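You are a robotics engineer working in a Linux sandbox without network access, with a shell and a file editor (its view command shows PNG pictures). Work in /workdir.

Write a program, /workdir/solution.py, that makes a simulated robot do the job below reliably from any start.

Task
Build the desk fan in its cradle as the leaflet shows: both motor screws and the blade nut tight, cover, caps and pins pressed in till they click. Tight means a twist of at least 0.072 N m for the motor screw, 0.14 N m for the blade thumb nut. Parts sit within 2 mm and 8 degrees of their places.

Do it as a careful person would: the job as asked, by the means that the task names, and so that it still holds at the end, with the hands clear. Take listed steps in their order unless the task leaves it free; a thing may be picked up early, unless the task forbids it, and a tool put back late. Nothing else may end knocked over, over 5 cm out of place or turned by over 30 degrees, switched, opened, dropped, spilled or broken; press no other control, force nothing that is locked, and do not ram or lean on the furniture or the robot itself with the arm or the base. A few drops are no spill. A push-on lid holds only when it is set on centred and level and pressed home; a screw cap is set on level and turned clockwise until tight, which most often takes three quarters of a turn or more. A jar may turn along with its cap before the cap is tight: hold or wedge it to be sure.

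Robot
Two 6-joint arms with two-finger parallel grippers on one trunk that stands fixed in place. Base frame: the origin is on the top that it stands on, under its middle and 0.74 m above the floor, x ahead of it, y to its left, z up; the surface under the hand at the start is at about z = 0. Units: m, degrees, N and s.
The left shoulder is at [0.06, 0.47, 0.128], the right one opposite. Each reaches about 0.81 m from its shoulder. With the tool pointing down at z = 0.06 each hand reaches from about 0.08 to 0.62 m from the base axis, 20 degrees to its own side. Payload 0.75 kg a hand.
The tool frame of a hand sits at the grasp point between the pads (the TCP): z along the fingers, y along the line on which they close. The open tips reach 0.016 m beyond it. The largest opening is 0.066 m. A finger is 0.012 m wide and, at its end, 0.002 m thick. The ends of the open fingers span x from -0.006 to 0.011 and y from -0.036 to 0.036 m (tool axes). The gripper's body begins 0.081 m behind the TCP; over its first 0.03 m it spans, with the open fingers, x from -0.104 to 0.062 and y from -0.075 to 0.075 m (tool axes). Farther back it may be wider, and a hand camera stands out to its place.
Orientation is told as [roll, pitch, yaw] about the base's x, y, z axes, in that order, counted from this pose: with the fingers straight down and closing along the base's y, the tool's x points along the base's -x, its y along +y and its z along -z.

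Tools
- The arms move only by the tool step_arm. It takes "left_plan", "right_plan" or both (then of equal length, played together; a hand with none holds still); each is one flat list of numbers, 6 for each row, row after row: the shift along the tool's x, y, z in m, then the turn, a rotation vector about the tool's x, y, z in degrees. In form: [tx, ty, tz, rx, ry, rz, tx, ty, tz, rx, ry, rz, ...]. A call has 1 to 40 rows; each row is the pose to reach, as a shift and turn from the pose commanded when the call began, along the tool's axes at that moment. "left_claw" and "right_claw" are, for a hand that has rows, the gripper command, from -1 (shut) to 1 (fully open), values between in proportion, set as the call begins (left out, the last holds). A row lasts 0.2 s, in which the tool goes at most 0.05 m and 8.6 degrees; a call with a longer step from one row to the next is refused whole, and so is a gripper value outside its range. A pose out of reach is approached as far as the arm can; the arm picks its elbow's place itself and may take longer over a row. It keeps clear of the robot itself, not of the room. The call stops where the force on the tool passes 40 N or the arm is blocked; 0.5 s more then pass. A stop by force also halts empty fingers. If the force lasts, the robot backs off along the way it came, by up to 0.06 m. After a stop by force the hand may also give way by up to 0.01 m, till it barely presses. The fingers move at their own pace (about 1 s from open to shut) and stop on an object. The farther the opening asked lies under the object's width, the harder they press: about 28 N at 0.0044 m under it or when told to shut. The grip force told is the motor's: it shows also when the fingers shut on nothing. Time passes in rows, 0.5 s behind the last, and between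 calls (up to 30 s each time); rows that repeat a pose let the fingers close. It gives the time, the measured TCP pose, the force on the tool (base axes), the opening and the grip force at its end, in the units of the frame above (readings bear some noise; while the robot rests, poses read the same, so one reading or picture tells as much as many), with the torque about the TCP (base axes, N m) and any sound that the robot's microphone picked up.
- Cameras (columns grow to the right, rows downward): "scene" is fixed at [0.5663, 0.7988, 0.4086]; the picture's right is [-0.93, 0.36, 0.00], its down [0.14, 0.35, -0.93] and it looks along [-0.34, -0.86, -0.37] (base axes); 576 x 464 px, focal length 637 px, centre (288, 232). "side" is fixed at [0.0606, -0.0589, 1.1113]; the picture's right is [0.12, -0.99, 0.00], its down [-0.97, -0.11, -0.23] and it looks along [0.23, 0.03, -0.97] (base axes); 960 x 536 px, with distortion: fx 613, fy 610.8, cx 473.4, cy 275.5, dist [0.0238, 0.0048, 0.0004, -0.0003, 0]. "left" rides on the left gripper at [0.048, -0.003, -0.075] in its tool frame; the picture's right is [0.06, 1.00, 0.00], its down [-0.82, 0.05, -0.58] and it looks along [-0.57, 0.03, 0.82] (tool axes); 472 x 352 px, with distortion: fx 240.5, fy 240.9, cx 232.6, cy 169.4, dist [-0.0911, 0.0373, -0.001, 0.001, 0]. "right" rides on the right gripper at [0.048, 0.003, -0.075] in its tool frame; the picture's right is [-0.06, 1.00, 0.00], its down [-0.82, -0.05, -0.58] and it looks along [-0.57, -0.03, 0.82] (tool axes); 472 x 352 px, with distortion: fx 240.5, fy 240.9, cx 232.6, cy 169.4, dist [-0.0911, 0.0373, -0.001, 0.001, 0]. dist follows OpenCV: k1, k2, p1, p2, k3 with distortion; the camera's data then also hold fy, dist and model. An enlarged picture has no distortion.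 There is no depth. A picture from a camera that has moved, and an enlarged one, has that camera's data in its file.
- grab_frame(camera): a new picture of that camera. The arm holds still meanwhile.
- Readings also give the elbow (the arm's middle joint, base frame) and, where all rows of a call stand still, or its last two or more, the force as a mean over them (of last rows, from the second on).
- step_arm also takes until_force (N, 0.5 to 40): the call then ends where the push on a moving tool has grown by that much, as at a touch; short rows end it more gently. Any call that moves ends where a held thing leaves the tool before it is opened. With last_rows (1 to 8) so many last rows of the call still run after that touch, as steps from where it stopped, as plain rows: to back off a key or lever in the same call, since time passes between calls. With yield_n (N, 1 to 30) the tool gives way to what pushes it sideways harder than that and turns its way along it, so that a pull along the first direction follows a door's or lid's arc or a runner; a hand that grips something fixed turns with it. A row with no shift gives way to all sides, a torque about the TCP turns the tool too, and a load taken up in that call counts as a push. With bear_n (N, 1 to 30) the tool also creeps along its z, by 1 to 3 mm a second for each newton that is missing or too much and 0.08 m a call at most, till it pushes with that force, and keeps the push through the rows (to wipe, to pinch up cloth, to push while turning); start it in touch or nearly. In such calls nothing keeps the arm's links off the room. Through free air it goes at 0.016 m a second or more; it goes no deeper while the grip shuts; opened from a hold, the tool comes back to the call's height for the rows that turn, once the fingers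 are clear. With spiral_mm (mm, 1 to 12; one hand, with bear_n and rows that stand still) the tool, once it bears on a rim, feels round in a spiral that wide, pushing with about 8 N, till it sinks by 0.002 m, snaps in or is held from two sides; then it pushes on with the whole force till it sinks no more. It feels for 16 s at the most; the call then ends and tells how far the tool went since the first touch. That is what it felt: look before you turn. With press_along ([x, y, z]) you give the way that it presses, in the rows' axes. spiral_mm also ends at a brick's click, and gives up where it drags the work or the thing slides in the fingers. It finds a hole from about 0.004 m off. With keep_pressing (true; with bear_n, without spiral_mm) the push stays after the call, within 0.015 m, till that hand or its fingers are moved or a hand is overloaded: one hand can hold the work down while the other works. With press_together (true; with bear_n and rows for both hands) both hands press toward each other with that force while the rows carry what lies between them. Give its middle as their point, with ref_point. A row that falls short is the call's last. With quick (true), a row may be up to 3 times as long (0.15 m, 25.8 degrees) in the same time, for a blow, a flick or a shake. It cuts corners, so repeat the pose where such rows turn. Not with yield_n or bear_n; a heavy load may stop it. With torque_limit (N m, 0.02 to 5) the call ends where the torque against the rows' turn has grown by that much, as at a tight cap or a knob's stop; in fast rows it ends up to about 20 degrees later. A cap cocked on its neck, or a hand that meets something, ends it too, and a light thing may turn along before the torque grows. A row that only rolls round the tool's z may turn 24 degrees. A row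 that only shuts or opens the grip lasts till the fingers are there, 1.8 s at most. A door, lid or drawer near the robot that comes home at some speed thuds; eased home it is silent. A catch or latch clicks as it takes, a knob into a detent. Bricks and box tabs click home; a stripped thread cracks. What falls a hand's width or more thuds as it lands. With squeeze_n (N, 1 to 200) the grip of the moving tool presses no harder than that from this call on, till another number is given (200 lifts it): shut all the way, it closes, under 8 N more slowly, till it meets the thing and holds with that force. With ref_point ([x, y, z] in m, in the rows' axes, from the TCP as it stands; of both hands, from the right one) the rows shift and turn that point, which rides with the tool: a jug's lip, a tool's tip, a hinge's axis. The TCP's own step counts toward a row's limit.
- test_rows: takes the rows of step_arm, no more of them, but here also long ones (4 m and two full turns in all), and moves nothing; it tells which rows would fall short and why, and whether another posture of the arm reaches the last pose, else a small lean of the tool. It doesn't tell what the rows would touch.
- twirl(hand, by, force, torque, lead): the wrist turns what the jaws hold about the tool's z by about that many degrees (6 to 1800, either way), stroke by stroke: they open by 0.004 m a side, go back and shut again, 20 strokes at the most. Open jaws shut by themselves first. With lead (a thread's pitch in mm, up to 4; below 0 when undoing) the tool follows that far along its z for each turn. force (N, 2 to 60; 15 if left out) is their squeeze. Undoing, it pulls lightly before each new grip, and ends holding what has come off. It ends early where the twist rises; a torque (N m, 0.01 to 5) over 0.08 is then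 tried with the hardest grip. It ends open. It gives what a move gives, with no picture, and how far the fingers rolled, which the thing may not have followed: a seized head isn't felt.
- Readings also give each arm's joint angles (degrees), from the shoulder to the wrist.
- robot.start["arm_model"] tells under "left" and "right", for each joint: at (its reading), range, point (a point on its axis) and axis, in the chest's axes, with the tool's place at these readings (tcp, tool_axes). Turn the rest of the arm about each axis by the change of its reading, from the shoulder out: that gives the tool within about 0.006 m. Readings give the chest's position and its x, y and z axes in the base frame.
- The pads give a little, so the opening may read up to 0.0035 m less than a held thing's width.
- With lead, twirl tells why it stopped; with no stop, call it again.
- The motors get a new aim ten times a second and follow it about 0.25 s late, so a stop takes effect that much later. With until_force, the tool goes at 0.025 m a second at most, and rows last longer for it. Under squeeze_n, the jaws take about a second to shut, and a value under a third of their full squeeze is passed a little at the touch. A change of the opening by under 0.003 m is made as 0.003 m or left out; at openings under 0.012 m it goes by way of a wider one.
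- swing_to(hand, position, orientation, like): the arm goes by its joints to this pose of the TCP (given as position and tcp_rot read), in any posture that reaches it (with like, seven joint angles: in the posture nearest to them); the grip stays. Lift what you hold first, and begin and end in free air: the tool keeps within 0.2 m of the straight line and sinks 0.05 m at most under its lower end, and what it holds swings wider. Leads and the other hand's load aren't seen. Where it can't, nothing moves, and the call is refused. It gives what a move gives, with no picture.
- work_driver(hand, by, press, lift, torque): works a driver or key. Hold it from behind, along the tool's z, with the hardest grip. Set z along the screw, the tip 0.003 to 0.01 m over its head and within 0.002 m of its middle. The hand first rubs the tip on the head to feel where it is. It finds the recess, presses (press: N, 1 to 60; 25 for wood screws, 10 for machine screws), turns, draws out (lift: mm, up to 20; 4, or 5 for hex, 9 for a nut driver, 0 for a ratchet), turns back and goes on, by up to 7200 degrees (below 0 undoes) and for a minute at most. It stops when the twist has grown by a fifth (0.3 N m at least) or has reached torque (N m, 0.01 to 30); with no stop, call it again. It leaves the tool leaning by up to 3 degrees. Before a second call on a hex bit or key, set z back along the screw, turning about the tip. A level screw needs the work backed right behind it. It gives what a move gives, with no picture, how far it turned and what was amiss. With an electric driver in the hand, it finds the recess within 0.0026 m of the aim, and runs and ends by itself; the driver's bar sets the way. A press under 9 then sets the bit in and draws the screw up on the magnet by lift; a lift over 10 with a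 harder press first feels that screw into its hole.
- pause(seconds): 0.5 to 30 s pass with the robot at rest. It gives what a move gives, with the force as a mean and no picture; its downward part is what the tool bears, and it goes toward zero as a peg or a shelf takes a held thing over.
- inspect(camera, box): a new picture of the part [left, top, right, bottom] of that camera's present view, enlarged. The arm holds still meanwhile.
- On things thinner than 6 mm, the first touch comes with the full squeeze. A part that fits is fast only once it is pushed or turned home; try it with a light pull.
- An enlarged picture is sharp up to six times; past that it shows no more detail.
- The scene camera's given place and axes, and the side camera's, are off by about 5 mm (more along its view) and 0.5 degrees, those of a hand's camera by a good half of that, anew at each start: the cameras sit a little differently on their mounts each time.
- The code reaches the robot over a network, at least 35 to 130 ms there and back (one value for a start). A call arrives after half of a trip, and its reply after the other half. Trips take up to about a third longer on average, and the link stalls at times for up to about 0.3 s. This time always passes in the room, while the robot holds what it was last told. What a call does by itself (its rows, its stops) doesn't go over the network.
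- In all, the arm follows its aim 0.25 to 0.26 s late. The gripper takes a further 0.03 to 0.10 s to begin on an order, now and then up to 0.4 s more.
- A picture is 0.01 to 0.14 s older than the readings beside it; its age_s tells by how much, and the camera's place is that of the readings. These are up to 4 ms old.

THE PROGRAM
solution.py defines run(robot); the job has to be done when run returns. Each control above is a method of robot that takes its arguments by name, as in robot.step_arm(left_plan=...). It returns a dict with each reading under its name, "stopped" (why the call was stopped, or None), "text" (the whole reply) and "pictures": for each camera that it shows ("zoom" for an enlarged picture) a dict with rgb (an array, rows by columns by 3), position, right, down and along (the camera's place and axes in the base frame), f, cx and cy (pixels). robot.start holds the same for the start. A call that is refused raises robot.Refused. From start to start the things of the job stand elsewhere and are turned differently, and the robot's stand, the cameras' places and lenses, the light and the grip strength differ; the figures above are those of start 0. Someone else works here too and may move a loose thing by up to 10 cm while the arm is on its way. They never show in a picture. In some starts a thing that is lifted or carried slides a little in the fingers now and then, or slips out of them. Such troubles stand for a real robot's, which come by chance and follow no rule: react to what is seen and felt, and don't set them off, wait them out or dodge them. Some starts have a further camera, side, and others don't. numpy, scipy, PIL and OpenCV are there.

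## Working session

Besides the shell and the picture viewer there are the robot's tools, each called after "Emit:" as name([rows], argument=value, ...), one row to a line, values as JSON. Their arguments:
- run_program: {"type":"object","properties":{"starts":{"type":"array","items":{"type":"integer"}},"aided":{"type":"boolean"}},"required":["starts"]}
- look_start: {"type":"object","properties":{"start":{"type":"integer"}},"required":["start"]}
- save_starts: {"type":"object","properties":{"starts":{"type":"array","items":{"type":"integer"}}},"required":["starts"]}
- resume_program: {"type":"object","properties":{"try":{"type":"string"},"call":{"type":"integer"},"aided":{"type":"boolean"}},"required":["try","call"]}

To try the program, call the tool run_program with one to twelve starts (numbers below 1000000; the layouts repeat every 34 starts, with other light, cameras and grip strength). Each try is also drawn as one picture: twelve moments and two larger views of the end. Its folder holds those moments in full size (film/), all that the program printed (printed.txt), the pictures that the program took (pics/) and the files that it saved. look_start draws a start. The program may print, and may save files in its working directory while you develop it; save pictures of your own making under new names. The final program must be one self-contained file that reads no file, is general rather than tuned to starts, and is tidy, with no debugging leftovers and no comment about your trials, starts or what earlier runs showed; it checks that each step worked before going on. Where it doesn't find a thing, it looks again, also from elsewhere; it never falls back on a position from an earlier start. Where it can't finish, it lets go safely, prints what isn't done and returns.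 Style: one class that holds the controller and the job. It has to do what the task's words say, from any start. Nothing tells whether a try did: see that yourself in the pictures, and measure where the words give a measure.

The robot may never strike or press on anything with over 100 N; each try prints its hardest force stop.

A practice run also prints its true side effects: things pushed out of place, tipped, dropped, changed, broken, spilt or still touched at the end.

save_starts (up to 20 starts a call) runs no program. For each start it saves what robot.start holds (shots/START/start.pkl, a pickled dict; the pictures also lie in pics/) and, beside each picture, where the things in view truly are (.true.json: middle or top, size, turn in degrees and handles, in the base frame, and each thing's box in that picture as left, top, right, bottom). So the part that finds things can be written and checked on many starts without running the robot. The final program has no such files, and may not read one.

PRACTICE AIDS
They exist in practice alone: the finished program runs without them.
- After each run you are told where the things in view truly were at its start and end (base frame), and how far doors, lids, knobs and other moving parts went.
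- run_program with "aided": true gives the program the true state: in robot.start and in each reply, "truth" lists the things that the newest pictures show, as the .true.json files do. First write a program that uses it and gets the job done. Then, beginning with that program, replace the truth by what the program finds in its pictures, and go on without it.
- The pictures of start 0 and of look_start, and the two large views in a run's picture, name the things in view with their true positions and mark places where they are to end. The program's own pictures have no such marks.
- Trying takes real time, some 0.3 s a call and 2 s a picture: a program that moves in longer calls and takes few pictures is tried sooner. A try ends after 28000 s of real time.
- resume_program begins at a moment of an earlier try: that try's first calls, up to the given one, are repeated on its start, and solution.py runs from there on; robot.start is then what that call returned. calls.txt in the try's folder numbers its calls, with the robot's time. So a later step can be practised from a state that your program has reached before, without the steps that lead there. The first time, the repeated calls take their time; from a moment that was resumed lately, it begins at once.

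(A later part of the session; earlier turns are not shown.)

```bash
cd /workdir; cat src/20_robot.py src/30_vision.py
```

```text
class FanBuilder:
    def __init__(self, robot):
        self.robot, self.reply = robot, robot.start
        self.random = np.random.default_rng(0)
        self.blocks = {name: np.array(blocks, float) for name, blocks in BENCH.items()}
        self.left, self.right = self.arms = [self.new_arm("left", 1), self.new_arm("right", -1)]
        self.things, self.heard = [], []
        self.add_thing(DRIVER, shift(-0.0045, 0.424, 0.006))
        self.note(robot.start)
        self.note_stands()

    def new_arm(self, name, side):
        lens = self.reply["pictures"][name]
        arm = SimpleNamespace(name=name, side=side, stand=shift(0.06, side * 0.47, 0.128), load=None,
                              signs=np.array([-side, 1, 1, -side, 1, -side]), aim=self.told_pose(name),
                              lag=np.array([PLAY, -PLAY]), way=np.zeros(6, int), errors=np.zeros(18), sights=[],
                              size=np.array(lens["rgb"].shape[1::-1]), lens=lens,
                              parked=PARKED * (side, 1, 1, 1, 1, 1))
        arm.told_mount = inverse(arm.aim) @ self.told_camera(lens)
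        arm.base, arm.zeros, arm.mount = self.geometry(arm, arm.errors)
        return arm

    # -------------------------------------------------------------- readings

    def told_pose(self, name):
        pose = shift(*self.reply[name + "_position"])
        pose[:3, :3] = Rotation.from_euler("xyz", self.reply[name + "_tcp_rot"], degrees=True).as_matrix()
        return pose @ DOWN

    @staticmethod
    def told_camera(shot):
        pose = shift(*shot["position"])
        pose[:3, :3] = Rotation.from_matrix(np.c_[shot["right"], shot["down"], shot["along"]]).as_matrix()
        return pose

    @staticmethod
    def geometry(arm, errors):
        """The shoulder's pose in the cradle's frame, the joint zeros and the camera's mount."""
        return shift(-0.293, 0.02) @ arm.stand @ motion(errors[:6]), errors[6:12], arm.told_mount @ motion(errors[12:])

    def told_angles(self, arm, pose):
        """The read joint angles, sharpened by a read tool pose."""
        angles = np.radians(np.delete(self.reply[arm.name + "_joint angles"], 2)) * arm.signs
        frames = chain(arm.stand, angles)
        miss = np.r_[pose[:3, 3] - frames[6, :3, 3], step_of(pose @ inverse(frames[6]))[3:]]
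        weight = np.array([20, 20, 20, 3, 3, 3])
        rows = np.r_[jacobian(frames, pose[:3, 3]) * weight[:, None], np.eye(6)]
        return angles + np.linalg.lstsq(rows, np.r_[miss * weight, np.zeros(6)], rcond=None)[0]

    def note(self, reply):
        self.reply = reply
        self.heard.append(reply.get("heard") or "")
        for arm in self.arms:
            arm.read = self.told_angles(arm, self.told_pose(arm.name))
            arm.width = reply[arm.name + "_width"]
        return reply

    def note_stands(self):
        middle = (self.left.base[:2, 3] + self.right.base[:2, 3]) / 2 / MM
        self.blocks["pole"] = np.array([(middle[0] - 60, middle[1], 0, 58, 58, 58, 40),
                                        (middle[0] - 70, middle[1], 0, 40, 30, 10, 2000)])
        for arm in self.arms:
            x, y = arm.base[:2, 3] / MM
            self.blocks[arm.name + " base"] = np.array([(x, y, 0, 104, 104, 90, 25), (x, y, 0, 72, 72, 72, 160),
                                                        (x - 140, y, 0, 60, 50, 0, 90)])

    @staticmethod
    def angles(arm):
        return arm.read + arm.zeros

    def tool(self, arm):
        """Where the tool truly is, in the cradle's frame."""
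        return chain(arm.base, self.angles(arm))[6]

    def other(self, arm):
        return self.right if arm is self.left else self.left

    # ------------------------------------------------------------ clearances

    def balls(self, arm, angles, width, load):
        """Centres (posture, ball) and radii of the arm's body, then its fingers, then its load."""
        fingers = np.vstack([(FINGER * MM + (0, width / 2, 0, 0)) * (1, side, 1, 1) for side in (1, -1)])
        balls = [BODY[:, 1:] * MM, fingers]
        if load is not None:
            balls.append(np.c_[apply(load.pose, load.part.balls[:, :3]), load.part.balls[:, 3]])
        balls = np.vstack(balls)
        owners = np.r_[BODY[:, 0], np.full(len(balls) - len(BODY), 6)].astype(int)
        frames = chain(arm.base, np.atleast_2d(angles))[:, owners]
        return np.einsum("nbij,bj->nbi", frames[..., :3, :3], balls[:, :3]) + frames[..., :3, 3], balls[:, 3]

    def gaps(self, centres, ignore=(), blocks=None):
        """The distance from each point to the nearest block."""
        if blocks is None:
            blocks = np.vstack([blocks for name, blocks in self.blocks.items() if name not in ignore])
        x, y, yaw, length, width, corner, top = (blocks * (MM, MM, DEG, MM, MM, MM, MM)).T
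        dx, dy = centres[..., :1] - x, centres[..., 1:2] - y
        u = np.abs(dx * np.cos(yaw) + dy * np.sin(yaw)) - length + corner
        v = np.abs(dy * np.cos(yaw) - dx * np.sin(yaw)) - width + corner
        beside = np.hypot(np.maximum(u, 0), np.maximum(v, 0)) + np.minimum(np.maximum(u, v), 0) - corner
        above = centres[..., 2:] - top
        inside = np.minimum(np.maximum(beside, above), 0)
        return (np.hypot(np.maximum(beside, 0), np.maximum(above, 0)) + inside).min(-1)

    def clearance(self, arm, angles, width=None, load=None, touching=None, alone=False):
        """For each posture the least gaps of the arm's body and of its fingers with their load.

        touching: the blocks that fingers and load may touch, as they then may the table.
        """
        width = arm.width if width is None else width
        centres, radii = self.balls(arm, angles, width, load)
        count = len(BODY)
        body = np.minimum(self.gaps(centres[:, :count]), centres[:, :count, 2])
        tips = self.gaps(centres[:, count:], touching or ())
        gaps = np.c_[body, np.minimum(tips, centres[:, count:, 2]) if touching is None else tips] - radii
        hand, upper = slice(11, None), slice(0, 3)
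        own = norm(centres[:, hand, None] - centres[:, None, upper]) - radii[hand, None] - radii[upper]
        gaps[:, hand] = np.minimum(gaps[:, hand], own.min(2))
        if norm(centres[:, count, :2] - arm.base[:2, 3]).min() < 0.25:
            told = self.balls(arm, angles - arm.zeros, width, None)[0][:, hand] - (*arm.base[:2, 3], 0)
            barred = (self.gaps(told, blocks=KEEP_OUT) - radii[hand][:told.shape[1]]).min(1)
            gaps[:, 1] = np.minimum(gaps[:, 1], barred)
        if not alone:
            mate = self.other(arm)
            others, sizes = self.balls(mate, self.angles(mate), mate.width, mate.load)
            near = norm(others[0, :, None] - centres[:, 13]).min(1) < 0.5
            if near.any():
                apart = norm(centres[:, :, None] - others[0, near]) - sizes[near] - radii[:, None]
                gaps = np.minimum(gaps, apart.min(2) - 8 * MM)
        gaps[:, 0] = 1
        return gaps[:, :count].min(1), gaps[:, count:].min(1)

    def room(self, arm, angles, **options):
        return np.minimum(*self.clearance(arm, angles, load=arm.load, **options))

    # ---------------------------------------------------------------- moving

    @staticmethod
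    def spread_out(arm, corners, stride):
        """Postures along the joint-space path, at most a stride (m, or 3 rad per m) apart."""
        path = [corners[0]]
        for start, end in zip(corners, corners[1:]):
            tools = chain(arm.base, np.linspace(start, end, 9))[:, 6]
            turns = norm(np.diff(tools[:, :3, :3], axis=0).reshape(8, 9)) / np.sqrt(2)
            longest = max(norm(np.diff(tools[:, :3, 3], axis=0)).max(), turns.max() / 3, np.abs(end - start).max() / 32)
            path += list(np.linspace(start, end, int(8 * longest / stride) + 2)[1:])

    def route(self, arm, goal, margin=18 * MM):
        """The corners of a free joint-space path to the goal."""
        start = self.angles(arm)
        ends = self.room(arm, [start, goal])

        def free(corners):
            path = self.spread_out(arm, corners, 0.02)
            away = [np.abs(path - end).max(1) * 0.08 for end in (start, goal)]
            needed = np.minimum(margin, np.minimum(ends[0] + away[0], ends[1] + away[1]) - 2 * MM)
            return (self.room(arm, path) > needed).all()

        def lifted(angles, height):
            higher = posture(arm.base, raised(chain(arm.base, angles)[6], height))
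            return angles - (0, height * 2, 0, 0, 0, 0) if higher is None else higher

        if free([start, goal]):
            return [start, goal]
        hubs = np.array([lifted(end, height) for end in (start, goal) for height in (0.04, 0.1, 0.18)])
        centres = np.vstack([hubs, hubs[[1, 4]].mean(0), start, goal, arm.parked])
        outward, inward, tried = [], [], set()
        for spread in (0.1, 0.15, 0.2, 0.3, 0.4, 0.5, 0.6):
            hubs = hubs[self.room(arm, hubs) > min(margin, ends.min() + 5 * MM)]
            outward += [tuple(hub) for hub in hubs if free([start, hub])]
            inward += [tuple(hub) for hub in hubs if free([hub, goal])]
            ways = [np.array([start, *pair, goal]) for pair in set(itertools.product(outward, inward)) - tried]
            for way in sorted(ways, key=lambda way: norm(np.diff(way, axis=0)).sum())[:40]:
                tried.add((tuple(way[1]), tuple(way[2])))
                if free(way[1:3]):
                    return way
            hubs = np.clip(self.random.normal(np.tile(centres, (3, 1)), spread), LOWEST, HIGHEST)
        raise Trouble(f"no free way for the {arm.name} arm")

    def step(self, arm, rows, **options):
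        try:
            stopped = self.note(self.robot.step_arm(**{arm.name + "_plan": rows}, **options))["stopped"]
        except self.robot.Refused as refusal:
            raise Trouble(f"a move was refused: {refusal}") from refusal
        if stopped:
            for each in self.arms:
                each.aim = self.told_pose(each.name)
            raise Trouble(stopped)

    def send(self, arm, poses, **options):
        """Commands the poses, given as the robot reads them, one to a row."""
        while poses:
            rows = [step_of(inverse(arm.aim) @ pose) / (1, 1, 1, DEG, DEG, DEG) for pose in poses[:40]]
            rows = list(itertools.takewhile(lambda row: norm(row[3:]) < 165, rows))
            self.step(arm, np.ravel(rows).tolist(), **options)
            arm.aim, poses = poses[len(rows) - 1], poses[len(rows):]

    def aim_at(self, arm, aims, **options):
        """Commands the joint angles, given as the robot reads them."""
        poses = [arm.aim]
        for pose in chain(arm.stand, aims)[:, 6]:
            step = step_of(inverse(poses[-1]) @ pose)
            count = int(max(norm(step[:3]) / 0.049, norm(step[3:]) / (8.5 * DEG))) + 1
            poses += [blend(poses[-1], pose, (i + 1) / count) for i in range(count)]
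        self.send(arm, poses[1:], **options)

    def drive(self, arm, path, push=0.0, rest=0, learn=True, **options):
        """Runs through the postures, each joint aimed ahead by what friction holds it back."""
        aims, before = [], self.angles(arm)
        for angles in path:
            change = angles - before
            arm.way = np.where(np.abs(change) > 0.08 * DEG, change > 0, arm.way).astype(int)
            aims.append(angles - arm.zeros - arm.lag[arm.way, range(6)])
            before = np.where(np.abs(change) > 0.08 * DEG, angles, before)
        aims[-1] = aims[-1] + push
        self.aim_at(arm, aims + aims[-1:] * rest, **options)
        if learn:
            miss = np.clip(self.angles(arm) - path[-1], -1.2 * DEG, 1.2 * DEG)
            arm.lag[arm.way, range(6)] += 0.55 * miss
            arm.lag[1 - arm.way, range(6)] += 0.25 * miss
            middle, play = arm.lag.mean(0), np.clip((arm.lag[0] - arm.lag[1]) / 2, 0.5 * PLAY, 1.6 * PLAY)
            arm.lag = np.array([middle + play, middle - play])

    def travel(self, arm, pose, rest=1):
        """Takes the tool to the pose through free air."""
        goal = pose if np.ndim(pose) == 1 else posture(arm.base, pose)
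        if goal is None:
            raise Trouble(f"out of the {arm.name} arm's reach")
        path = self.spread_out(arm, self.route(arm, goal), 0.04)
        ease = [path[-1] + (path[-2] - path[-1]) * 0.25] if len(path) > 2 else []
        self.drive(arm, [*path[1:-1], *ease, goal], rest=rest)

    def line(self, arm, pose, stride):
        start = self.tool(arm)
        step = step_of(inverse(start) @ pose)
        count = int(max(norm(step[:3]), norm(step[3:]) / 4) / stride) + 1
        path = [posture(arm.base, blend(start, pose, (i + 1) / count)) for i in range(count)]
        if path[-1] is None:
            raise Trouble(f"out of the {arm.name} arm's reach")
        return [angles for angles in path if angles is not None]

    def glide(self, arm, pose, stride=0.012, **options):
        """Takes the tool straight to the pose."""
        self.drive(arm, self.line(arm, pose, stride), **options)

    def settle(self, arm, pose, within=0.5, point=FINGER_ENDS, height=1.2, tries=10):
        """Nudges the arm till a point of the tool is that near (mm) to its place, sideways and in height."""
        lag = arm.lag.copy()
        for attempt in range(tries + 1):
            miss = (apply(self.tool(arm), point) - apply(pose, point)) / MM
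            if attempt > 2 and norm(miss) > 6:
                arm.lag = lag
                raise Trouble(f"something holds the {arm.name} arm back")
            if norm(miss[:2]) < within and abs(miss[2]) < height or attempt == tries:
                return norm(miss[:2])
            self.glide(arm, pose, rest=1)

    def roll(self, arm, angle, stride=23, rest=0, sink=0.0, **options):
        """Turns the last joint alone, clockwise as seen from behind; returns how far it trails (degrees)."""
        shares = np.linspace(0, 1, int(abs(angle) / stride) + 2)[1:].tolist() + [1] * rest
        self.send(arm, [arm.aim @ turn(z=angle * share) @ shift(z=sink * share) for share in shares], **options)
        return np.degrees(self.told_angles(arm, arm.aim)[5] - arm.read[5])

    def set_claw(self, arm, width):
        self.step(arm, [0.0] * 6, **{arm.name + "_claw": float(np.clip(width / 0.033 - 1, -1, 1))})

    def park(self, arm):
        if np.abs(self.angles(arm) - arm.parked).max() > 4 * DEG:
            self.travel(arm, arm.parked, rest=0)

    def pushing(self, arm, point, force):
        """The joint offsets that make the arm push down at a point with that force."""
        return -force * jacobian(chain(arm.base, self.angles(arm)), point)[2] / STIFFNESS

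    def relax(self, arm):
        """Aims the arm at where it is, so that it pushes no more."""
        self.drive(arm, [self.angles(arm)], push=arm.lag[arm.way, range(6)] - arm.lag.mean(0), rest=1, learn=False)

    def press(self, arm, goal, point, forces, rest=3):
        """Pushes down with each force in turn, keeping the tool plumb with the goal; yields after each.

        point: where it pushes, in the tool's frame. What it yields is how far (mm) that is above its goal.
        """
        def height():
            return apply(self.tool(arm), point)[2] - apply(goal, point)[2]

        trim = np.zeros(6)
        for force in forces:
            plumb = posture(arm.base, raised(goal, height()))
            if plumb is None:
                raise Trouble(f"out of the {arm.name} arm's reach")
            trim = np.clip(trim + 0.7 * (plumb - self.angles(arm)), -1.5 * DEG, 1.5 * DEG)
            push = self.pushing(arm, apply(goal, point), force)
            friction = arm.lag.mean(0) + np.array([0, -1, -1, 0, 0, 0]) * np.sign(push) * PLAY
            self.aim_at(arm, [plumb - arm.zeros - friction + push + trim] * (1 + rest))
            yield height() / MM
    # ---------------------------------------------------------- edge fitting

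    @staticmethod
    def project(picture, points):
        """Pixels and depths of points."""
        seen = apply(picture.view, points)
        depth = np.maximum(seen[..., 2], 1e-3)
        return seen[..., :2] / depth[..., None] * picture.f + picture.centre, depth

    @staticmethod
    def hides(model, points, eye):
        """Whether the model stands between the eye and each point (all in its frame)."""
        way = unit(eye - points)
        if not model.top:
            probes = points[:, None] + way[:, None] * np.arange(0.8, 34, 1.2)[:, None] * MM
            hidden = np.zeros(len(points), bool)
            for a, b, ra, rb, _ in model.tubes:
                share = (probes - a) @ (b - a) / norm(b - a) ** 2
                off = norm(probes - a - share[..., None] * (b - a))
                hidden |= ((share > 0) & (share < 1) & (off < ra + (rb - ra) * share - 0.35 * MM)).any(1)
            return hidden
        rise = np.maximum(way[:, 2], 0.05)
        near = np.maximum((model.floor - points[:, 2]) / rise, 1.2 * MM)
        far = np.minimum((model.top - points[:, 2]) / rise, norm(eye - points))
        run = near[:, None] + np.maximum(far - near, 0)[:, None] * np.linspace(0, 1, 48) ** 1.5
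        probes = points[:, None] + way[:, None] * run[..., None]
        cells = np.clip(np.round(probes[..., :2] / MM * 2 + 400).astype(int), 0, 799)
        return (model.relief[cells[..., 1], cells[..., 0]] > probes[..., 2] + 0.3 * MM).any(1)

    @staticmethod
    def behind_fingers(picture, points):
        """Whether a finger stands between the camera and each point."""
        both = np.vstack([inverse(picture.view)[:3, 3], points])
        hidden = np.zeros(len(points), bool)
        for (tool, width), side in itertools.product(picture.hands, (1, -1)):
            local = apply(inverse(tool), both) * (1, side, 1) - (0, width / 2, 0)
            outside = local @ FINGER_WEDGE[:, :3].T - FINGER_WEDGE[:, 3]
            at_eye, at_point = outside[0], outside[1:]
            slope = at_point - at_eye
            cut = -at_eye / np.where(np.abs(slope) < 1e-12, 1e-12, slope)
            enter = np.where(slope < 0, cut, 0).max(1)
            leave = np.where(slope >= 0, cut, 1).min(1)
            hidden |= np.maximum(enter, 0) < np.minimum(leave, 1)
        return hidden

    def edges(self, model, pose, picture, screens=()):
        """The model's edge points that the picture can show, with tangents and tints."""
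        eye = inverse(picture.view @ pose)[:3, 3]
        points, tangents, tints = [model.points], [model.tangents], [model.tints]
        for a, b, ra, rb, tint in model.tubes:
            axis = unit(b - a)
            across = eye - a - axis * ((eye - a) @ axis)
            lean = (ra + (rb - ra) * ((eye - a) @ axis) / norm(b - a)) / max(norm(across), 1e-6)
            if abs(lean) < 0.9:
                count = max(int(norm(b - a) / model.step), 2)
                share = ((np.arange(count) + 0.5) / count)[:, None]
                for side in (1, -1):
                    out = unit(across) * lean + side * np.cross(axis, unit(across)) * np.sqrt(1 - lean ** 2)
                    start, end = a + out * ra, b + out * rb
                    points.append(start + (end - start) * share)
                    tangents.append(np.tile(side * unit(end - start), (count, 1)))
                    tints.append(np.tile(tint, (count, 1)))
        points, tangents, tints = np.vstack(points), np.vstack(tangents), np.vstack(tints)
        pixels, depth = self.project(picture, apply(pose, points))
        shown = (pixels > 4).all(1) & (pixels < np.array(picture.image.shape[1::-1]) - 5).all(1) & (depth > 0.02)
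        points, tangents, tints = points[shown], tangents[shown], tints[shown]
        shown = ~self.hides(model, points, eye) & ~self.behind_fingers(picture, apply(pose, points))
        for other, place in screens:
            into = inverse(place) @ pose
            shown &= ~self.hides(other, apply(into, points), apply(into, eye))
        return points[shown], tangents[shown], tints[shown]

    def outline(self, picture, pose, points, tangents):
        """Pixels, outward normals and pixels per metre of edge points."""
        pixels, depth = self.project(picture, apply(pose, points))
        along = unit(self.project(picture, apply(pose, points + tangents * 1e-4))[0] - pixels)
        return pixels, np.c_[-along[:, 1], along[:, 0]], picture.f / depth

    @staticmethod
    def match(picture, pixels, normals, tints, reach):
        """For each edge point the offset (px) and contrast of the best edge within its reach (px)."""
        span = int(np.clip(np.ceil(reach.max()), 2, 40)) + 4
        offsets = np.arange(-span, span + 1)
        along = np.c_[normals[:, 1], -normals[:, 0]]
        line = pixels[:, None] + normals[:, None] * offsets[:, None]
        profile = 0
        for aside in (-1.5, 0, 1.5):
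            at = (line + aside * along[:, None]).astype(np.float32)
            profile = profile + cv2.remap(picture.image, at, None, cv2.INTER_LINEAR,
                                          borderMode=cv2.BORDER_REPLICATE) / 3
        fall = profile[:, :-2] - profile[:, 2:]
        sharp = norm(fall - cv2.blur(fall, (7, 1), borderType=cv2.BORDER_REPLICATE)) * 1.5
        fall = np.where(tints.any(1)[:, None], np.einsum("nkc,nc->nk", fall, tints), sharp)
        before, here, after = fall[:, :-2], fall[:, 1:-1], fall[:, 2:]
        offsets = offsets[2:-2]
        peak = (here > before) & (here >= after) & (np.abs(offsets) <= reach[:, None] + 1)
        strong = np.maximum(np.where(peak, here, 0).max(1, keepdims=True), 1e-6)
        merit = np.where(peak, np.minimum(here / strong, 0.6), 0) * np.exp(-(offsets / reach[:, None]) ** 2)
        rows, best = np.arange(len(pixels)), merit.argmax(1)
        a, b, c = before[rows, best], here[rows, best], after[rows, best]
        fine = np.clip((a - c) / np.minimum(2 * (a - 2 * b + c), -1e-6), -0.5, 0.5)
        return offsets[best] + fine, np.where(merit[rows, best] > 0, b, 0)

    def fit(self, model, pictures, guess, slack, reach, screens=(), prior=None):
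        """Fits the model's pose to the pictures.

        slack: how far (mm, degrees; the model's axes) it may lie from the prior pose.
        reach: how far (mm) from the guess its edges are sought at first.
        The result tells the share of the edges that were found, and how sure the pose is.
        """
        pose, prior = guess, guess if prior is None else prior
        stiffness = 1 / np.r_[np.array(slack, float) * UNITS, model.doubt] ** 2
        result = SimpleNamespace(pose=guess, share=0.0, count=0, shown=0, grip=np.zeros((6, 6)))
        reaches = [reach] + [r for r in (4.0, 2.5, 1.5, 1.0) if r < reach] + [0.7, 0.6]
        for number, reach in enumerate(reaches):
            if number in (0, 2):
                sets = [(p, *self.edges(model, pose, p, screens)) for p in pictures]
                sets = [s for s in sets if len(s[1])]
            if not sets:
                return result
            rows, misses, contrasts, noises = [], [], [], []
            for picture, points, tangents, tints in sets:
                pixels, normals, scale = self.outline(picture, pose, points, tangents)
                offset, contrast = self.match(picture, pixels, normals, tints, np.maximum(reach * MM * scale, 1.5))
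                to_camera = picture.view @ pose
                seen = apply(to_camera, points)
                pull = np.c_[normals, -(normals * seen[:, :2]).sum(1) / seen[:, 2]] @ to_camera[:3, :3]
                rows.append(np.c_[pull, np.cross(points, pull), (pull * (points - model.middle)).sum(1)])
                misses.append(offset / scale)
                contrasts.append(contrast)
                noises.append(np.hypot(0.25 / scale, 0.08 * MM))
            rows, misses, contrasts, noises = (np.concatenate(x) for x in (rows, misses, contrasts, noises))
            trust = np.clip((contrasts - 1.0) / 4.0, 0, 1)
            away, change = np.r_[step_of(inverse(prior) @ pose), 0], np.zeros(7)
            for limit in (1.2, 0.8, 0.6, 0.45):
                limit = np.maximum(limit * reach * MM, 4 * noises)
                weight = trust * np.clip(1 - ((misses - rows @ change) / limit) ** 2, 0, 1) ** 2 / (3 * noises) ** 2
                grip = rows.T @ (rows * weight[:, None])
                change = np.linalg.solve(grip + np.diag(stiffness), rows.T @ (weight * misses) - stiffness * away)
            pose = pose @ motion(change[:6])
        found = trust * (np.abs(misses - rows @ change) < 3 * noises)
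        return SimpleNamespace(pose=pose, share=found.mean(), count=found.sum(), shown=len(found), grip=grip[:6, :6])

    def search(self, model, picture, guess, radius, yaws, grain, keep=3, screens=()):
        """The best few poses among the guess shifted (mm) and turned on the level."""
        pivot = shift(*apply(guess, model.middle))
        blur = max(0.55 * grain * MM * picture.f / self.project(picture, pivot[:3, 3])[1], 0.6)
        shrink = min(1.0, 1.2 / blur)
        image = cv2.resize(picture.image, None, fx=shrink, fy=shrink, interpolation=cv2.INTER_AREA)
        image = cv2.GaussianBlur(image, (0, 0), blur * shrink)
        fine = min(1.0, 2.2 * shrink)
        edges = self.grain_of(cv2.resize(picture.image, None, fx=fine, fy=fine, interpolation=cv2.INTER_AREA))
        edges = cv2.resize(cv2.GaussianBlur(edges, (0, 0), blur * fine), image.shape[1::-1]) * max(blur * fine, 1) * 1.5
        slopes = np.dstack([cv2.Sobel(image, cv2.CV_32F, 1, 0) / 4, cv2.Sobel(image, cv2.CV_32F, 0, 1) / 4, edges])
        slopes[[0, -1]] = slopes[:, [0, -1]] = 0
        side = np.arange(-int(radius / grain), int(radius / grain) + 1) * grain * MM
        grid = np.array([(x, y, 0) for x in side for y in side if np.hypot(x, y) <= radius * MM + 1e-9])
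        found, listed = [], np.inf
        for yaw in yaws:
            pose = pivot @ turn(z=yaw) @ inverse(pivot) @ guess
            if abs(yaw - listed) > 20:
                listed, shown = yaw, self.edges(model, pose, picture, screens)
                points, tangents, tints = (x[::max(len(shown[0]) // 90, 1)] for x in shown)
            if len(points) < 8:
                continue
            pixels, normals, _ = self.outline(picture, pose, points, tangents)
            at = np.round((self.project(picture, apply(pose, points) + grid[:, None])[0] + 0.5) * shrink - 0.5).astype(int)
            slope = slopes[np.clip(at[..., 1], 0, len(image) - 1), np.clip(at[..., 0], 0, image.shape[1] - 1)]
            (x, y), fall = normals.T, -((slope[..., :3] * normals[:, :1] + slope[..., 3:6] * normals[:, 1:]) * tints).sum(2)
            sharp = slope[..., 6] * (x * x - y * y) + slope[..., 7] * 2 * x * y
            score = np.where(tints.any(1), fall / (np.abs(fall) + 4), sharp).mean(1)
            found.append((score.max(), shift(*grid[score.argmax()]) @ pose, points))
        best = []
        for _, pose, points in sorted(found, key=lambda item: -item[0]):
            if all(norm(apply(pose, points) - apply(other, points)).max() > 4 * grain * MM for other in best):
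                best.append(pose)
            if len(best) == keep:
                break
        return best
```

```bash
cd /workdir; cat src/40_look.py src/42_survey.py src/44_detect.py
```

```text
    # --------------------------------------------------------------- looking

    def picture(self, arm, points=None, margin=6.0, most=5.0):
        """An undistorted picture from a hand's camera, enlarged to the points with a margin (mm)."""
        size, lens = arm.size, arm.lens
        low, high = np.zeros(2), size
        if points is not None:
            seen = apply(inverse(self.tool(arm) @ arm.mount), points)
            depth = np.maximum(seen[:, 2:], 0.02)
            rays = np.clip(np.vstack([(seen[:, :2] + way * margin * MM) / depth for way in (1, -1)]), -1.2, 1.2)
            square = (rays ** 2).sum(1, keepdims=True)
            pixels = rays * (1 + lens["dist"][0] * square + lens["dist"][1] * square ** 2) * lens["f"]
            pixels = np.clip(pixels + (lens["cx"], lens["cy"]), 0, size)
            span = size * np.clip((np.ptp(pixels, axis=0) / size).max(), 1 / most, 1)
            low = np.clip((pixels.min(0) + pixels.max(0) - span) / 2, 0, size - span)
            high = low + span
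        return self.snap(arm, low, high)

    def snap(self, arm, low, high):
        shot = self.robot.inspect(camera=arm.name, box=np.r_[low, high].tolist())["pictures"]["zoom"]
        read = self.told_angles(arm, self.told_camera(shot) @ inverse(arm.told_mount))
        tool, mate = chain(arm.base, read + arm.zeros)[6], self.other(arm)
        image = shot["rgb"].astype(np.float32)
        return SimpleNamespace(image=cv2.GaussianBlur(image, (0, 0), 0.7), f=shot["f"], read=read, tool=tool,
                               centre=np.array([shot["cx"], shot["cy"]]) - 0.5, view=inverse(tool @ arm.mount),
                               hands=[(tool, arm.width), (self.tool(mate), mate.width)])

    def eye_pose(self, arm, target, distance, roll=0.0, slant=(0.0, 0.0), up=0.25):
        """The tool pose from which the camera sees the target, above the fingers, from that far.

        slant: the line of sight's lean (degrees) outward from the shoulder and to the left of that.
        roll: the camera's turn about that line; at 0 the fingers are on the shoulder's side.
        """
        out = np.degrees(np.arctan2(*(np.array(target) - arm.base[:3, 3])[1::-1]))
        sight = shift(*target) @ turn(z=out) @ turn(slant[1], -slant[0]) @ turn(z=roll - 90) @ turn(x=180)
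        return sight @ shift(z=-distance) @ turn(x=-np.degrees(np.arctan(up))) @ inverse(arm.mount)

    # ----------------------------------------------------------- calibration

    def match_readings(self):
        """Learns how the told places of the cameras go with the told tool poses."""
        steps = {arm.name: [] for arm in self.arms}
        for _ in range(4):
            self.note(self.robot.pause(seconds=1.5))
            for arm in self.arms:
                shot = self.robot.inspect(camera=arm.name, box=[0, 0, *arm.size.tolist()])["pictures"]["zoom"]
                steps[arm.name].append(step_of(inverse(self.told_pose(arm.name) @ arm.told_mount) @ self.told_camera(shot)))
        for arm in self.arms:
            arm.told_mount = arm.told_mount @ motion(np.mean(steps[arm.name][1:], 0))

    def recalibrate(self, arm):
        """Fits the arm's errors to all its sights of the cradle."""
        reads = np.array([sight.read for sight in arm.sights])

        def misses(errors):
            base, zeros, mount = self.geometry(arm, errors)
            cameras = chain(base, reads + zeros)[:, 6] @ mount
            return np.array([sight.scale @ step_of(camera @ sight.cradle) for sight, camera in zip(arm.sights, cameras)])

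        for number in range(6):
            miss = misses(arm.errors)
            trust = 1 / np.sqrt(1 + (miss ** 2).sum(1, keepdims=True) / (15 if number > 2 else np.inf))
            slopes = np.array([((misses(arm.errors + step) - miss) * trust).ravel() for step in np.eye(18) * 1e-6]).T / 1e-6
            rows = np.r_[slopes, np.diag(1 / DOUBT)]
            arm.errors = arm.errors - np.linalg.lstsq(rows, np.r_[(miss * trust).ravel(), arm.errors / DOUBT], rcond=None)[0]
        arm.base, arm.zeros, arm.mount = self.geometry(arm, arm.errors)
        self.note_stands()
        return (misses(arm.errors) ** 2).sum(1)

    def sight_cradle(self, arm):
        """Finds the cradle in a new picture and adds that to the arm's sights."""
        count = len(arm.sights)
        picture = self.picture(arm) if count < 2 else self.picture(arm, CRADLE.points, 25 if count < 4 else 8)
        tries = [(12, 2, (0,))] * (count > 3) + [(40, 3, (-4, 0, 4))] * (count > 0) + [(110, 4.5, range(-8, 9, 4))]
        for radius, grain, yaws in tries:
            fits = []
            for guess in self.search(CRADLE, picture, shift(), radius, yaws, grain):
                for lean in [(0, 0)] + [(4, 0), (-4, 0), (0, 4), (0, -4)] * (radius > 20):
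                    rough = self.fit(CRADLE, [picture], guess @ turn(*lean), (20, 20, 20, 5, 5, 5), 3 * grain)
                    fits.append(self.fit(CRADLE, [picture], rough.pose, (20, 20, 20, 5, 5, 5), 3))
            best = max(fits, key=lambda fit: fit.count, default=None)
            if best and best.share > 0.62 and best.count > 200:
                noise = 2 * np.linalg.inv(best.grip) + np.diag(np.array([0.25, 0.25, 0.25, 0.06, 0.06, 0.06]) * UNITS) ** 2
                arm.sights.append(SimpleNamespace(read=picture.read, cradle=picture.view @ best.pose,
                                                  scale=np.linalg.inv(np.linalg.cholesky(noise))))
                return self.recalibrate(arm)

    def calibrate(self, arm):
        """Looks at the cradle from many sides to learn where the arm and its camera truly are."""
        views = [(0.36, 0, (10, 0)), (0.34, 60, (15, 0)), (0.34, -60, (15, 0)), (0.3, 0, (-5, 15)), (0.3, 180, (15, 0)),
                 (0.27, 110, (30, -15)), (0.27, -110, (30, 15)), (0.3, 0, (30, -20)), (0.25, 90, (0, 10)),
                 (0.25, -90, (0, -10)), (0.24, 150, (-5, -12)), (0.24, -150, (35, 12)), (0.26, 30, (20, 25)),
                 (0.26, -30, (-5, -22)), (0.3, 75, (35, 0)), (0.3, -75, (5, 20)), (0.33, 20, (0, 0))]
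        for distance, roll, slant in views:
            for _ in range(40):
                goal = posture(arm.base, self.eye_pose(arm, (0.015, 0, 0), distance, roll, slant, 0.3))
                if goal is not None and self.room(arm, goal) > 0.03 and chain(arm.base, goal)[6, 2, 3] > 0.11:
                    self.travel(arm, goal, rest=2)
                    misses = self.sight_cradle(arm)
                    if misses is not None and (misses < 25).sum() >= 12:
                        return
                    break
                distance, roll = distance + self.random.normal(0.002, 0.01), roll + self.random.normal(0, 8)
                slant = slant + self.random.normal((1, 0), 3)
        if len(arm.sights) < 6:
            raise Trouble("the cradle wasn't found")


    # ---------------------------------------------------------------- survey

    def go_and_see(self, arm, target, distance, floor, slant=(0, 0), scatter=14):
        """Takes the arm to a free posture in which its camera sees the target; tells whether there was one.

        floor: the least height of the tool. scatter: how far (degrees) the slant may stray.
        """
        self.park(self.other(arm))
        best = (np.inf, None)
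        for attempt in range(260):
            if attempt > 90 and best[1] is not None:
                break
            away = self.random.normal(0, scatter * (0.4 + attempt / 130), 2)
            far = distance * self.random.uniform(0.92, 1.08 + attempt / 1000)
            pose = self.eye_pose(arm, target, far, self.random.uniform(-180, 180), away + slant)
            goal = posture(arm.base, pose)
            if goal is None or pose[2, 3] < floor or goal[2] < 30 * DEG:
                continue
            cost = norm(away) / 10 + np.abs(goal - self.angles(arm)).max() * 0.5
            if cost < best[0] and self.room(arm, goal).min() > 0.022:
                sight = np.linspace(target, (pose @ arm.mount)[:3, 3], 12)[4:]
                if self.gaps(sight).min() > 0.012:
                    best = (cost, goal)
        if best[1] is not None:
            self.travel(arm, best[1], rest=3)
        return best[1] is not None

    def nearer(self, point):
        """Both arms, the one nearer to the point first."""
        return sorted(self.arms, key=lambda arm: norm(arm.base[:2, 3] - point[:2]))

    def panorama(self, arm):
        """Four enlarged pictures of what lies beyond the fingers, joined into one."""
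        tiles = [self.snap(arm, arm.size * corner, arm.size * np.add(corner, 0.35))
                 for corner in itertools.product((0.18, 0.47), (0.02, 0.31))]
        whole, size = SimpleNamespace(**vars(tiles[-1])), np.array(tiles[0].image.shape[1::-1])
        rays = np.array([(np.array([(0, 0), size]) - tile.centre) / tile.f for tile in tiles])
        low, high = np.sort(rays[:, 0], 0)[1], np.sort(rays[:, 1], 0)[-2]
        whole.centre, total = -low * whole.f, 0
        fade = np.outer(*(np.minimum(np.arange(n), np.arange(n)[::-1]) + 0.01 for n in size[::-1])).astype(np.float32)
        for tile in tiles:
            scale = whole.f / tile.f
            layers = np.dstack([tile.image * fade[..., None], fade])
            total = total + cv2.warpAffine(layers, np.c_[np.eye(2) * scale, whole.centre - tile.centre * scale],
                                           ((high - low) * whole.f).astype(int))
        whole.image = total[..., :3] / np.maximum(total[..., 3:], 1e-6)
        return whole

    def note_leaflet(self, pictures):
        """Narrows the room kept for the leaflet to where it stands."""
        guesses = [guess for picture in pictures for guess in self.search(LEAFLET, picture, shift(0.195), 60, range(-12, 13), 4, 2)]
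        fits = [self.fit(LEAFLET, pictures, guess, (30, 30, 1, 0.3, 0.3, 5), 8) for guess in guesses]
        best = max(fits, key=lambda fit: fit.count, default=None)
        if best and best.share > 0.7 and best.count > 60:
            self.blocks["leaflet"] = np.array([(*apply(best.pose, (0.1 + 0.006 * i, 0, 0))[:2] / MM, heading(best.pose),
                                                102 - 6 * i, 213, 0, 26 + 20.8 * i) for i in range(13)])

    def sweep(self, spots):
        """Overlapping pictures of the bench round the spots."""
        pictures = []
        for arm in self.arms:
            for x, y in spots:
                if (y > 0) == (arm is self.left) and self.go_and_see(arm, (x, y, 0), 0.29, 0.12):
                    pictures.append(self.panorama(arm))
        return pictures

    # ------------------------------------------------------------- detecting

    @staticmethod
    def grain_of(image):
        """For each pixel how surely a sharp edge runs there, times the cosine and sine of twice its angle."""
        across, down = (cv2.Sobel(image, cv2.CV_32F, *order) / 4 for order in ((1, 0), (0, 1)))
        energy = (across ** 2 + down ** 2).mean(2) + 1e-6
        ridge = np.maximum(np.sqrt(energy) - cv2.GaussianBlur(np.sqrt(energy), (0, 0), 1.5), 0) ** 2
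        sure = ridge / (ridge + 0.8 * np.median(energy) + 0.1 + 0.01 * energy) / energy
        return np.dstack([(across ** 2 - down ** 2).mean(2) * sure, 2 * (across * down).mean(2) * sure])

    def chart(self, pictures, z, cell):
        """The pictures' edges as seen from straight above on a level, each place from its best picture."""
        origin = np.array([AREA[0][0], AREA[1][0], z]) * MM
        size = (np.ptp(AREA, axis=1) / cell).astype(int)
        chart, best = np.zeros((*size[::-1], 2), np.float32), np.zeros(size[::-1], np.float32)
        for picture in pictures:
            height, width = picture.image.shape[:2]
            pixels = np.dstack(np.meshgrid(np.linspace(0, width, 48), np.linspace(0, height, 36))).reshape(-1, 2)
            camera = inverse(picture.view)
            rays = np.c_[(pixels - picture.centre) / picture.f, np.ones(len(pixels))] @ camera[:3, :3].T
            points = camera[:3, 3] + rays * ((origin[2] - camera[2, 3]) / np.minimum(rays[:, 2], -0.3))[:, None]
            free = np.pad(~self.behind_fingers(picture, points).reshape(36, 48)[1:-1, 1:-1], 1).astype(np.uint8)
            inward = np.clip(cv2.distanceTransform(free, cv2.DIST_L2, 3) - 1, 0, 9)
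            worth = (inward * unit(rays)[:, 2].reshape(36, 48) ** 4).astype(np.float32)
            cells = (points - origin)[:, :2] / (cell * MM)
            low, high = np.clip([cells.min(0), cells.max(0)], 0, size).astype(int)
            if (high - low).min() > 20:
                warp = cv2.findHomography(cells[free.ravel() > 0] - low, pixels[free.ravel() > 0])[0]
                fine = max(int(round(cell * MM * picture.f / camera[2, 3] * 0.7)), 1)
                finer = np.array([[1, 0, (1 - fine) / 2], [0, 1, (1 - fine) / 2], [0, 0, fine]])
                level = cv2.warpPerspective(picture.image, warp @ finer, (high - low) * fine, flags=cv2.INTER_LINEAR | cv2.WARP_INVERSE_MAP,
                                            borderMode=cv2.BORDER_REPLICATE)
                edges = cv2.resize(self.grain_of(level), high - low, interpolation=cv2.INTER_AREA) * fine
                worth = cv2.warpPerspective(cv2.resize(worth, (width, height)), warp, high - low, flags=cv2.INTER_LINEAR | cv2.WARP_INVERSE_MAP)
                box = np.s_[low[1]:high[1], low[0]:high[0]]
                better = worth > best[box]
                chart[box][better], best[box][better] = edges[better], worth[better]
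        return chart, origin

    def spot(self, part, rest, pictures, count):
        """The poses on the open bench at which the part's edges match the pictures best.

        rest: its pose at the bench's origin.
        """
        fold = 1 if 30 < tilt(rest) < 150 else part.fold
        above = SimpleNamespace(view=inverse(shift(z=2) @ DOWN), f=2000, centre=np.array([500, 500]), hands=[],
                                image=np.empty((1000, 1000, 0)))
        points, tangents, _ = self.edges(part.model, rest, above)
        points, tangents = apply(rest, points) / MM, tangents @ rest[:3, :3].T
        near = np.abs(points[:, 2] - part.level) < 6.5
        points, angles = points[near, :2], np.arctan2(tangents[near, 1], tangents[near, 0])
        reach = norm(points).max()
        cell = 0.8 if reach < 22 else 1.5
        chart, origin = self.chart(pictures, part.level, cell)
        half = int(reach / cell) + 2
        yaws = np.linspace(0, 360 / fold, int(2 * np.pi * reach / fold / (2.4 * cell)), endpoint=False) if fold else [0]
        best, turns = np.full(chart.shape[:2], -np.inf, np.float32), np.zeros(chart.shape[:2])
        chart = cv2.copyMakeBorder(cv2.GaussianBlur(chart, (0, 0), 1.0), half, half, half, half, cv2.BORDER_CONSTANT)
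        for yaw in yaws:
            at = np.round(points @ turn(z=yaw)[:2, :2].T / cell).astype(int) + half
            twice = 2 * (angles + yaw * DEG)
            template = np.zeros((2 * half + 1, 2 * half + 1, 2), np.float32)
            np.add.at(template, (at[:, 1], at[:, 0]), -np.c_[np.cos(twice), np.sin(twice)])
            score = cv2.matchTemplate(chart, template, cv2.TM_CCORR) / len(points)
            turns[score > best], best = yaw, np.maximum(best, score)
        rows, columns = np.nonzero((best >= cv2.dilate(best, np.ones((15, 15), np.uint8))) & (best > 0.01))
        spots = origin + np.c_[columns, rows, 0 * rows] * cell * MM
        free = self.gaps(spots * (1, 1, 0) + (0, 0, 12.5 * MM)) > 0
        order = np.argsort(-best[rows, columns] * free)[:min(count, free.sum())]
        return [lying(*spots[i, :2], turns[rows[i], columns[i]]) @ rest for i in order]

    def views_of(self, point, pictures, least=8 * MM):
        """The pictures that show the point with that much room round it, the best first."""
        rooms = []
        for picture in pictures:
            pixel, depth = self.project(picture, point)
            room = np.r_[pixel, picture.image.shape[1::-1] - pixel].min() * depth / picture.f
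            if room > least and depth > 0.05:
                rooms.append((room - 0.1 * self.behind_fingers(picture, point + RING).mean(), picture))
        return [picture for _, picture in sorted(rooms, key=lambda item: -item[0])]

    def detect(self, part, pictures, least=0.42):
        """The pose of the part on the bench that the pictures bear out best, or None."""
        best = (least, None)
        for rank, pose in enumerate(self.spot(part, shift(), pictures, 30)):
            views = self.views_of(apply(pose, part.model.middle), pictures, 0.02 - part.radius)[:4]
            for guess in [pose, pose @ turn(z=180)][:1 + (part.fold == 1)] if views else ():
                fits = []
                for picture in views:
                    fits.append(self.fit(part.model, [picture], guess, self.slack(part, 8, 1, 0.3, 8), 4))
                    if fits[0].share < 0.3:
                        break
                merit = sum(fit.count for fit in fits) / (sum(fit.shown for fit in fits) + 12) - 0.08 * (rank > 0)
                if merit > best[0]:
                    best = (merit, max(fits, key=lambda fit: fit.count).pose)
        return best[1]

    def suspects(self, pictures):
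        """The places where a pin may lie, the likeliest first."""
        found = []
        for (height, lean), count in zip(PIN_LIES[::3], (70, 25)):
            for pose in self.spot(PIN, lie(height, lean), pictures, count):
                middle, axis = apply(pose, PIN.model.middle), apply(pose, np.linspace((0, 0, 0.004), (0, 0, 0.028), 5))
                on_something = self.gaps(middle * (1, 1, 0)) < 4 * MM
                lies = [(height + 8 * (self.gaps(middle * (1, 1, 0)) < 0), lean)]
                for picture in self.views_of(middle, pictures)[:2]:
                    rays = inverse(picture.view)[:3, 3] - axis
                    rises = np.arange(0.0125, 0.2, 0.006)[:, None, None] - axis[:, 2:]
                    if (self.gaps(axis + rays / rays[:, 2:] * rises).min(0) < MM).mean() < 0.5:
                        fits = self.pin_fits(picture, middle, 6, lies)
                        if fits and fits[0].count > 50:
                            found.append((fits[0].share - 0.22 * on_something, apply(fits[0].pose, PIN.model.middle)))
        return sorted(found, key=lambda item: -item[0])
```

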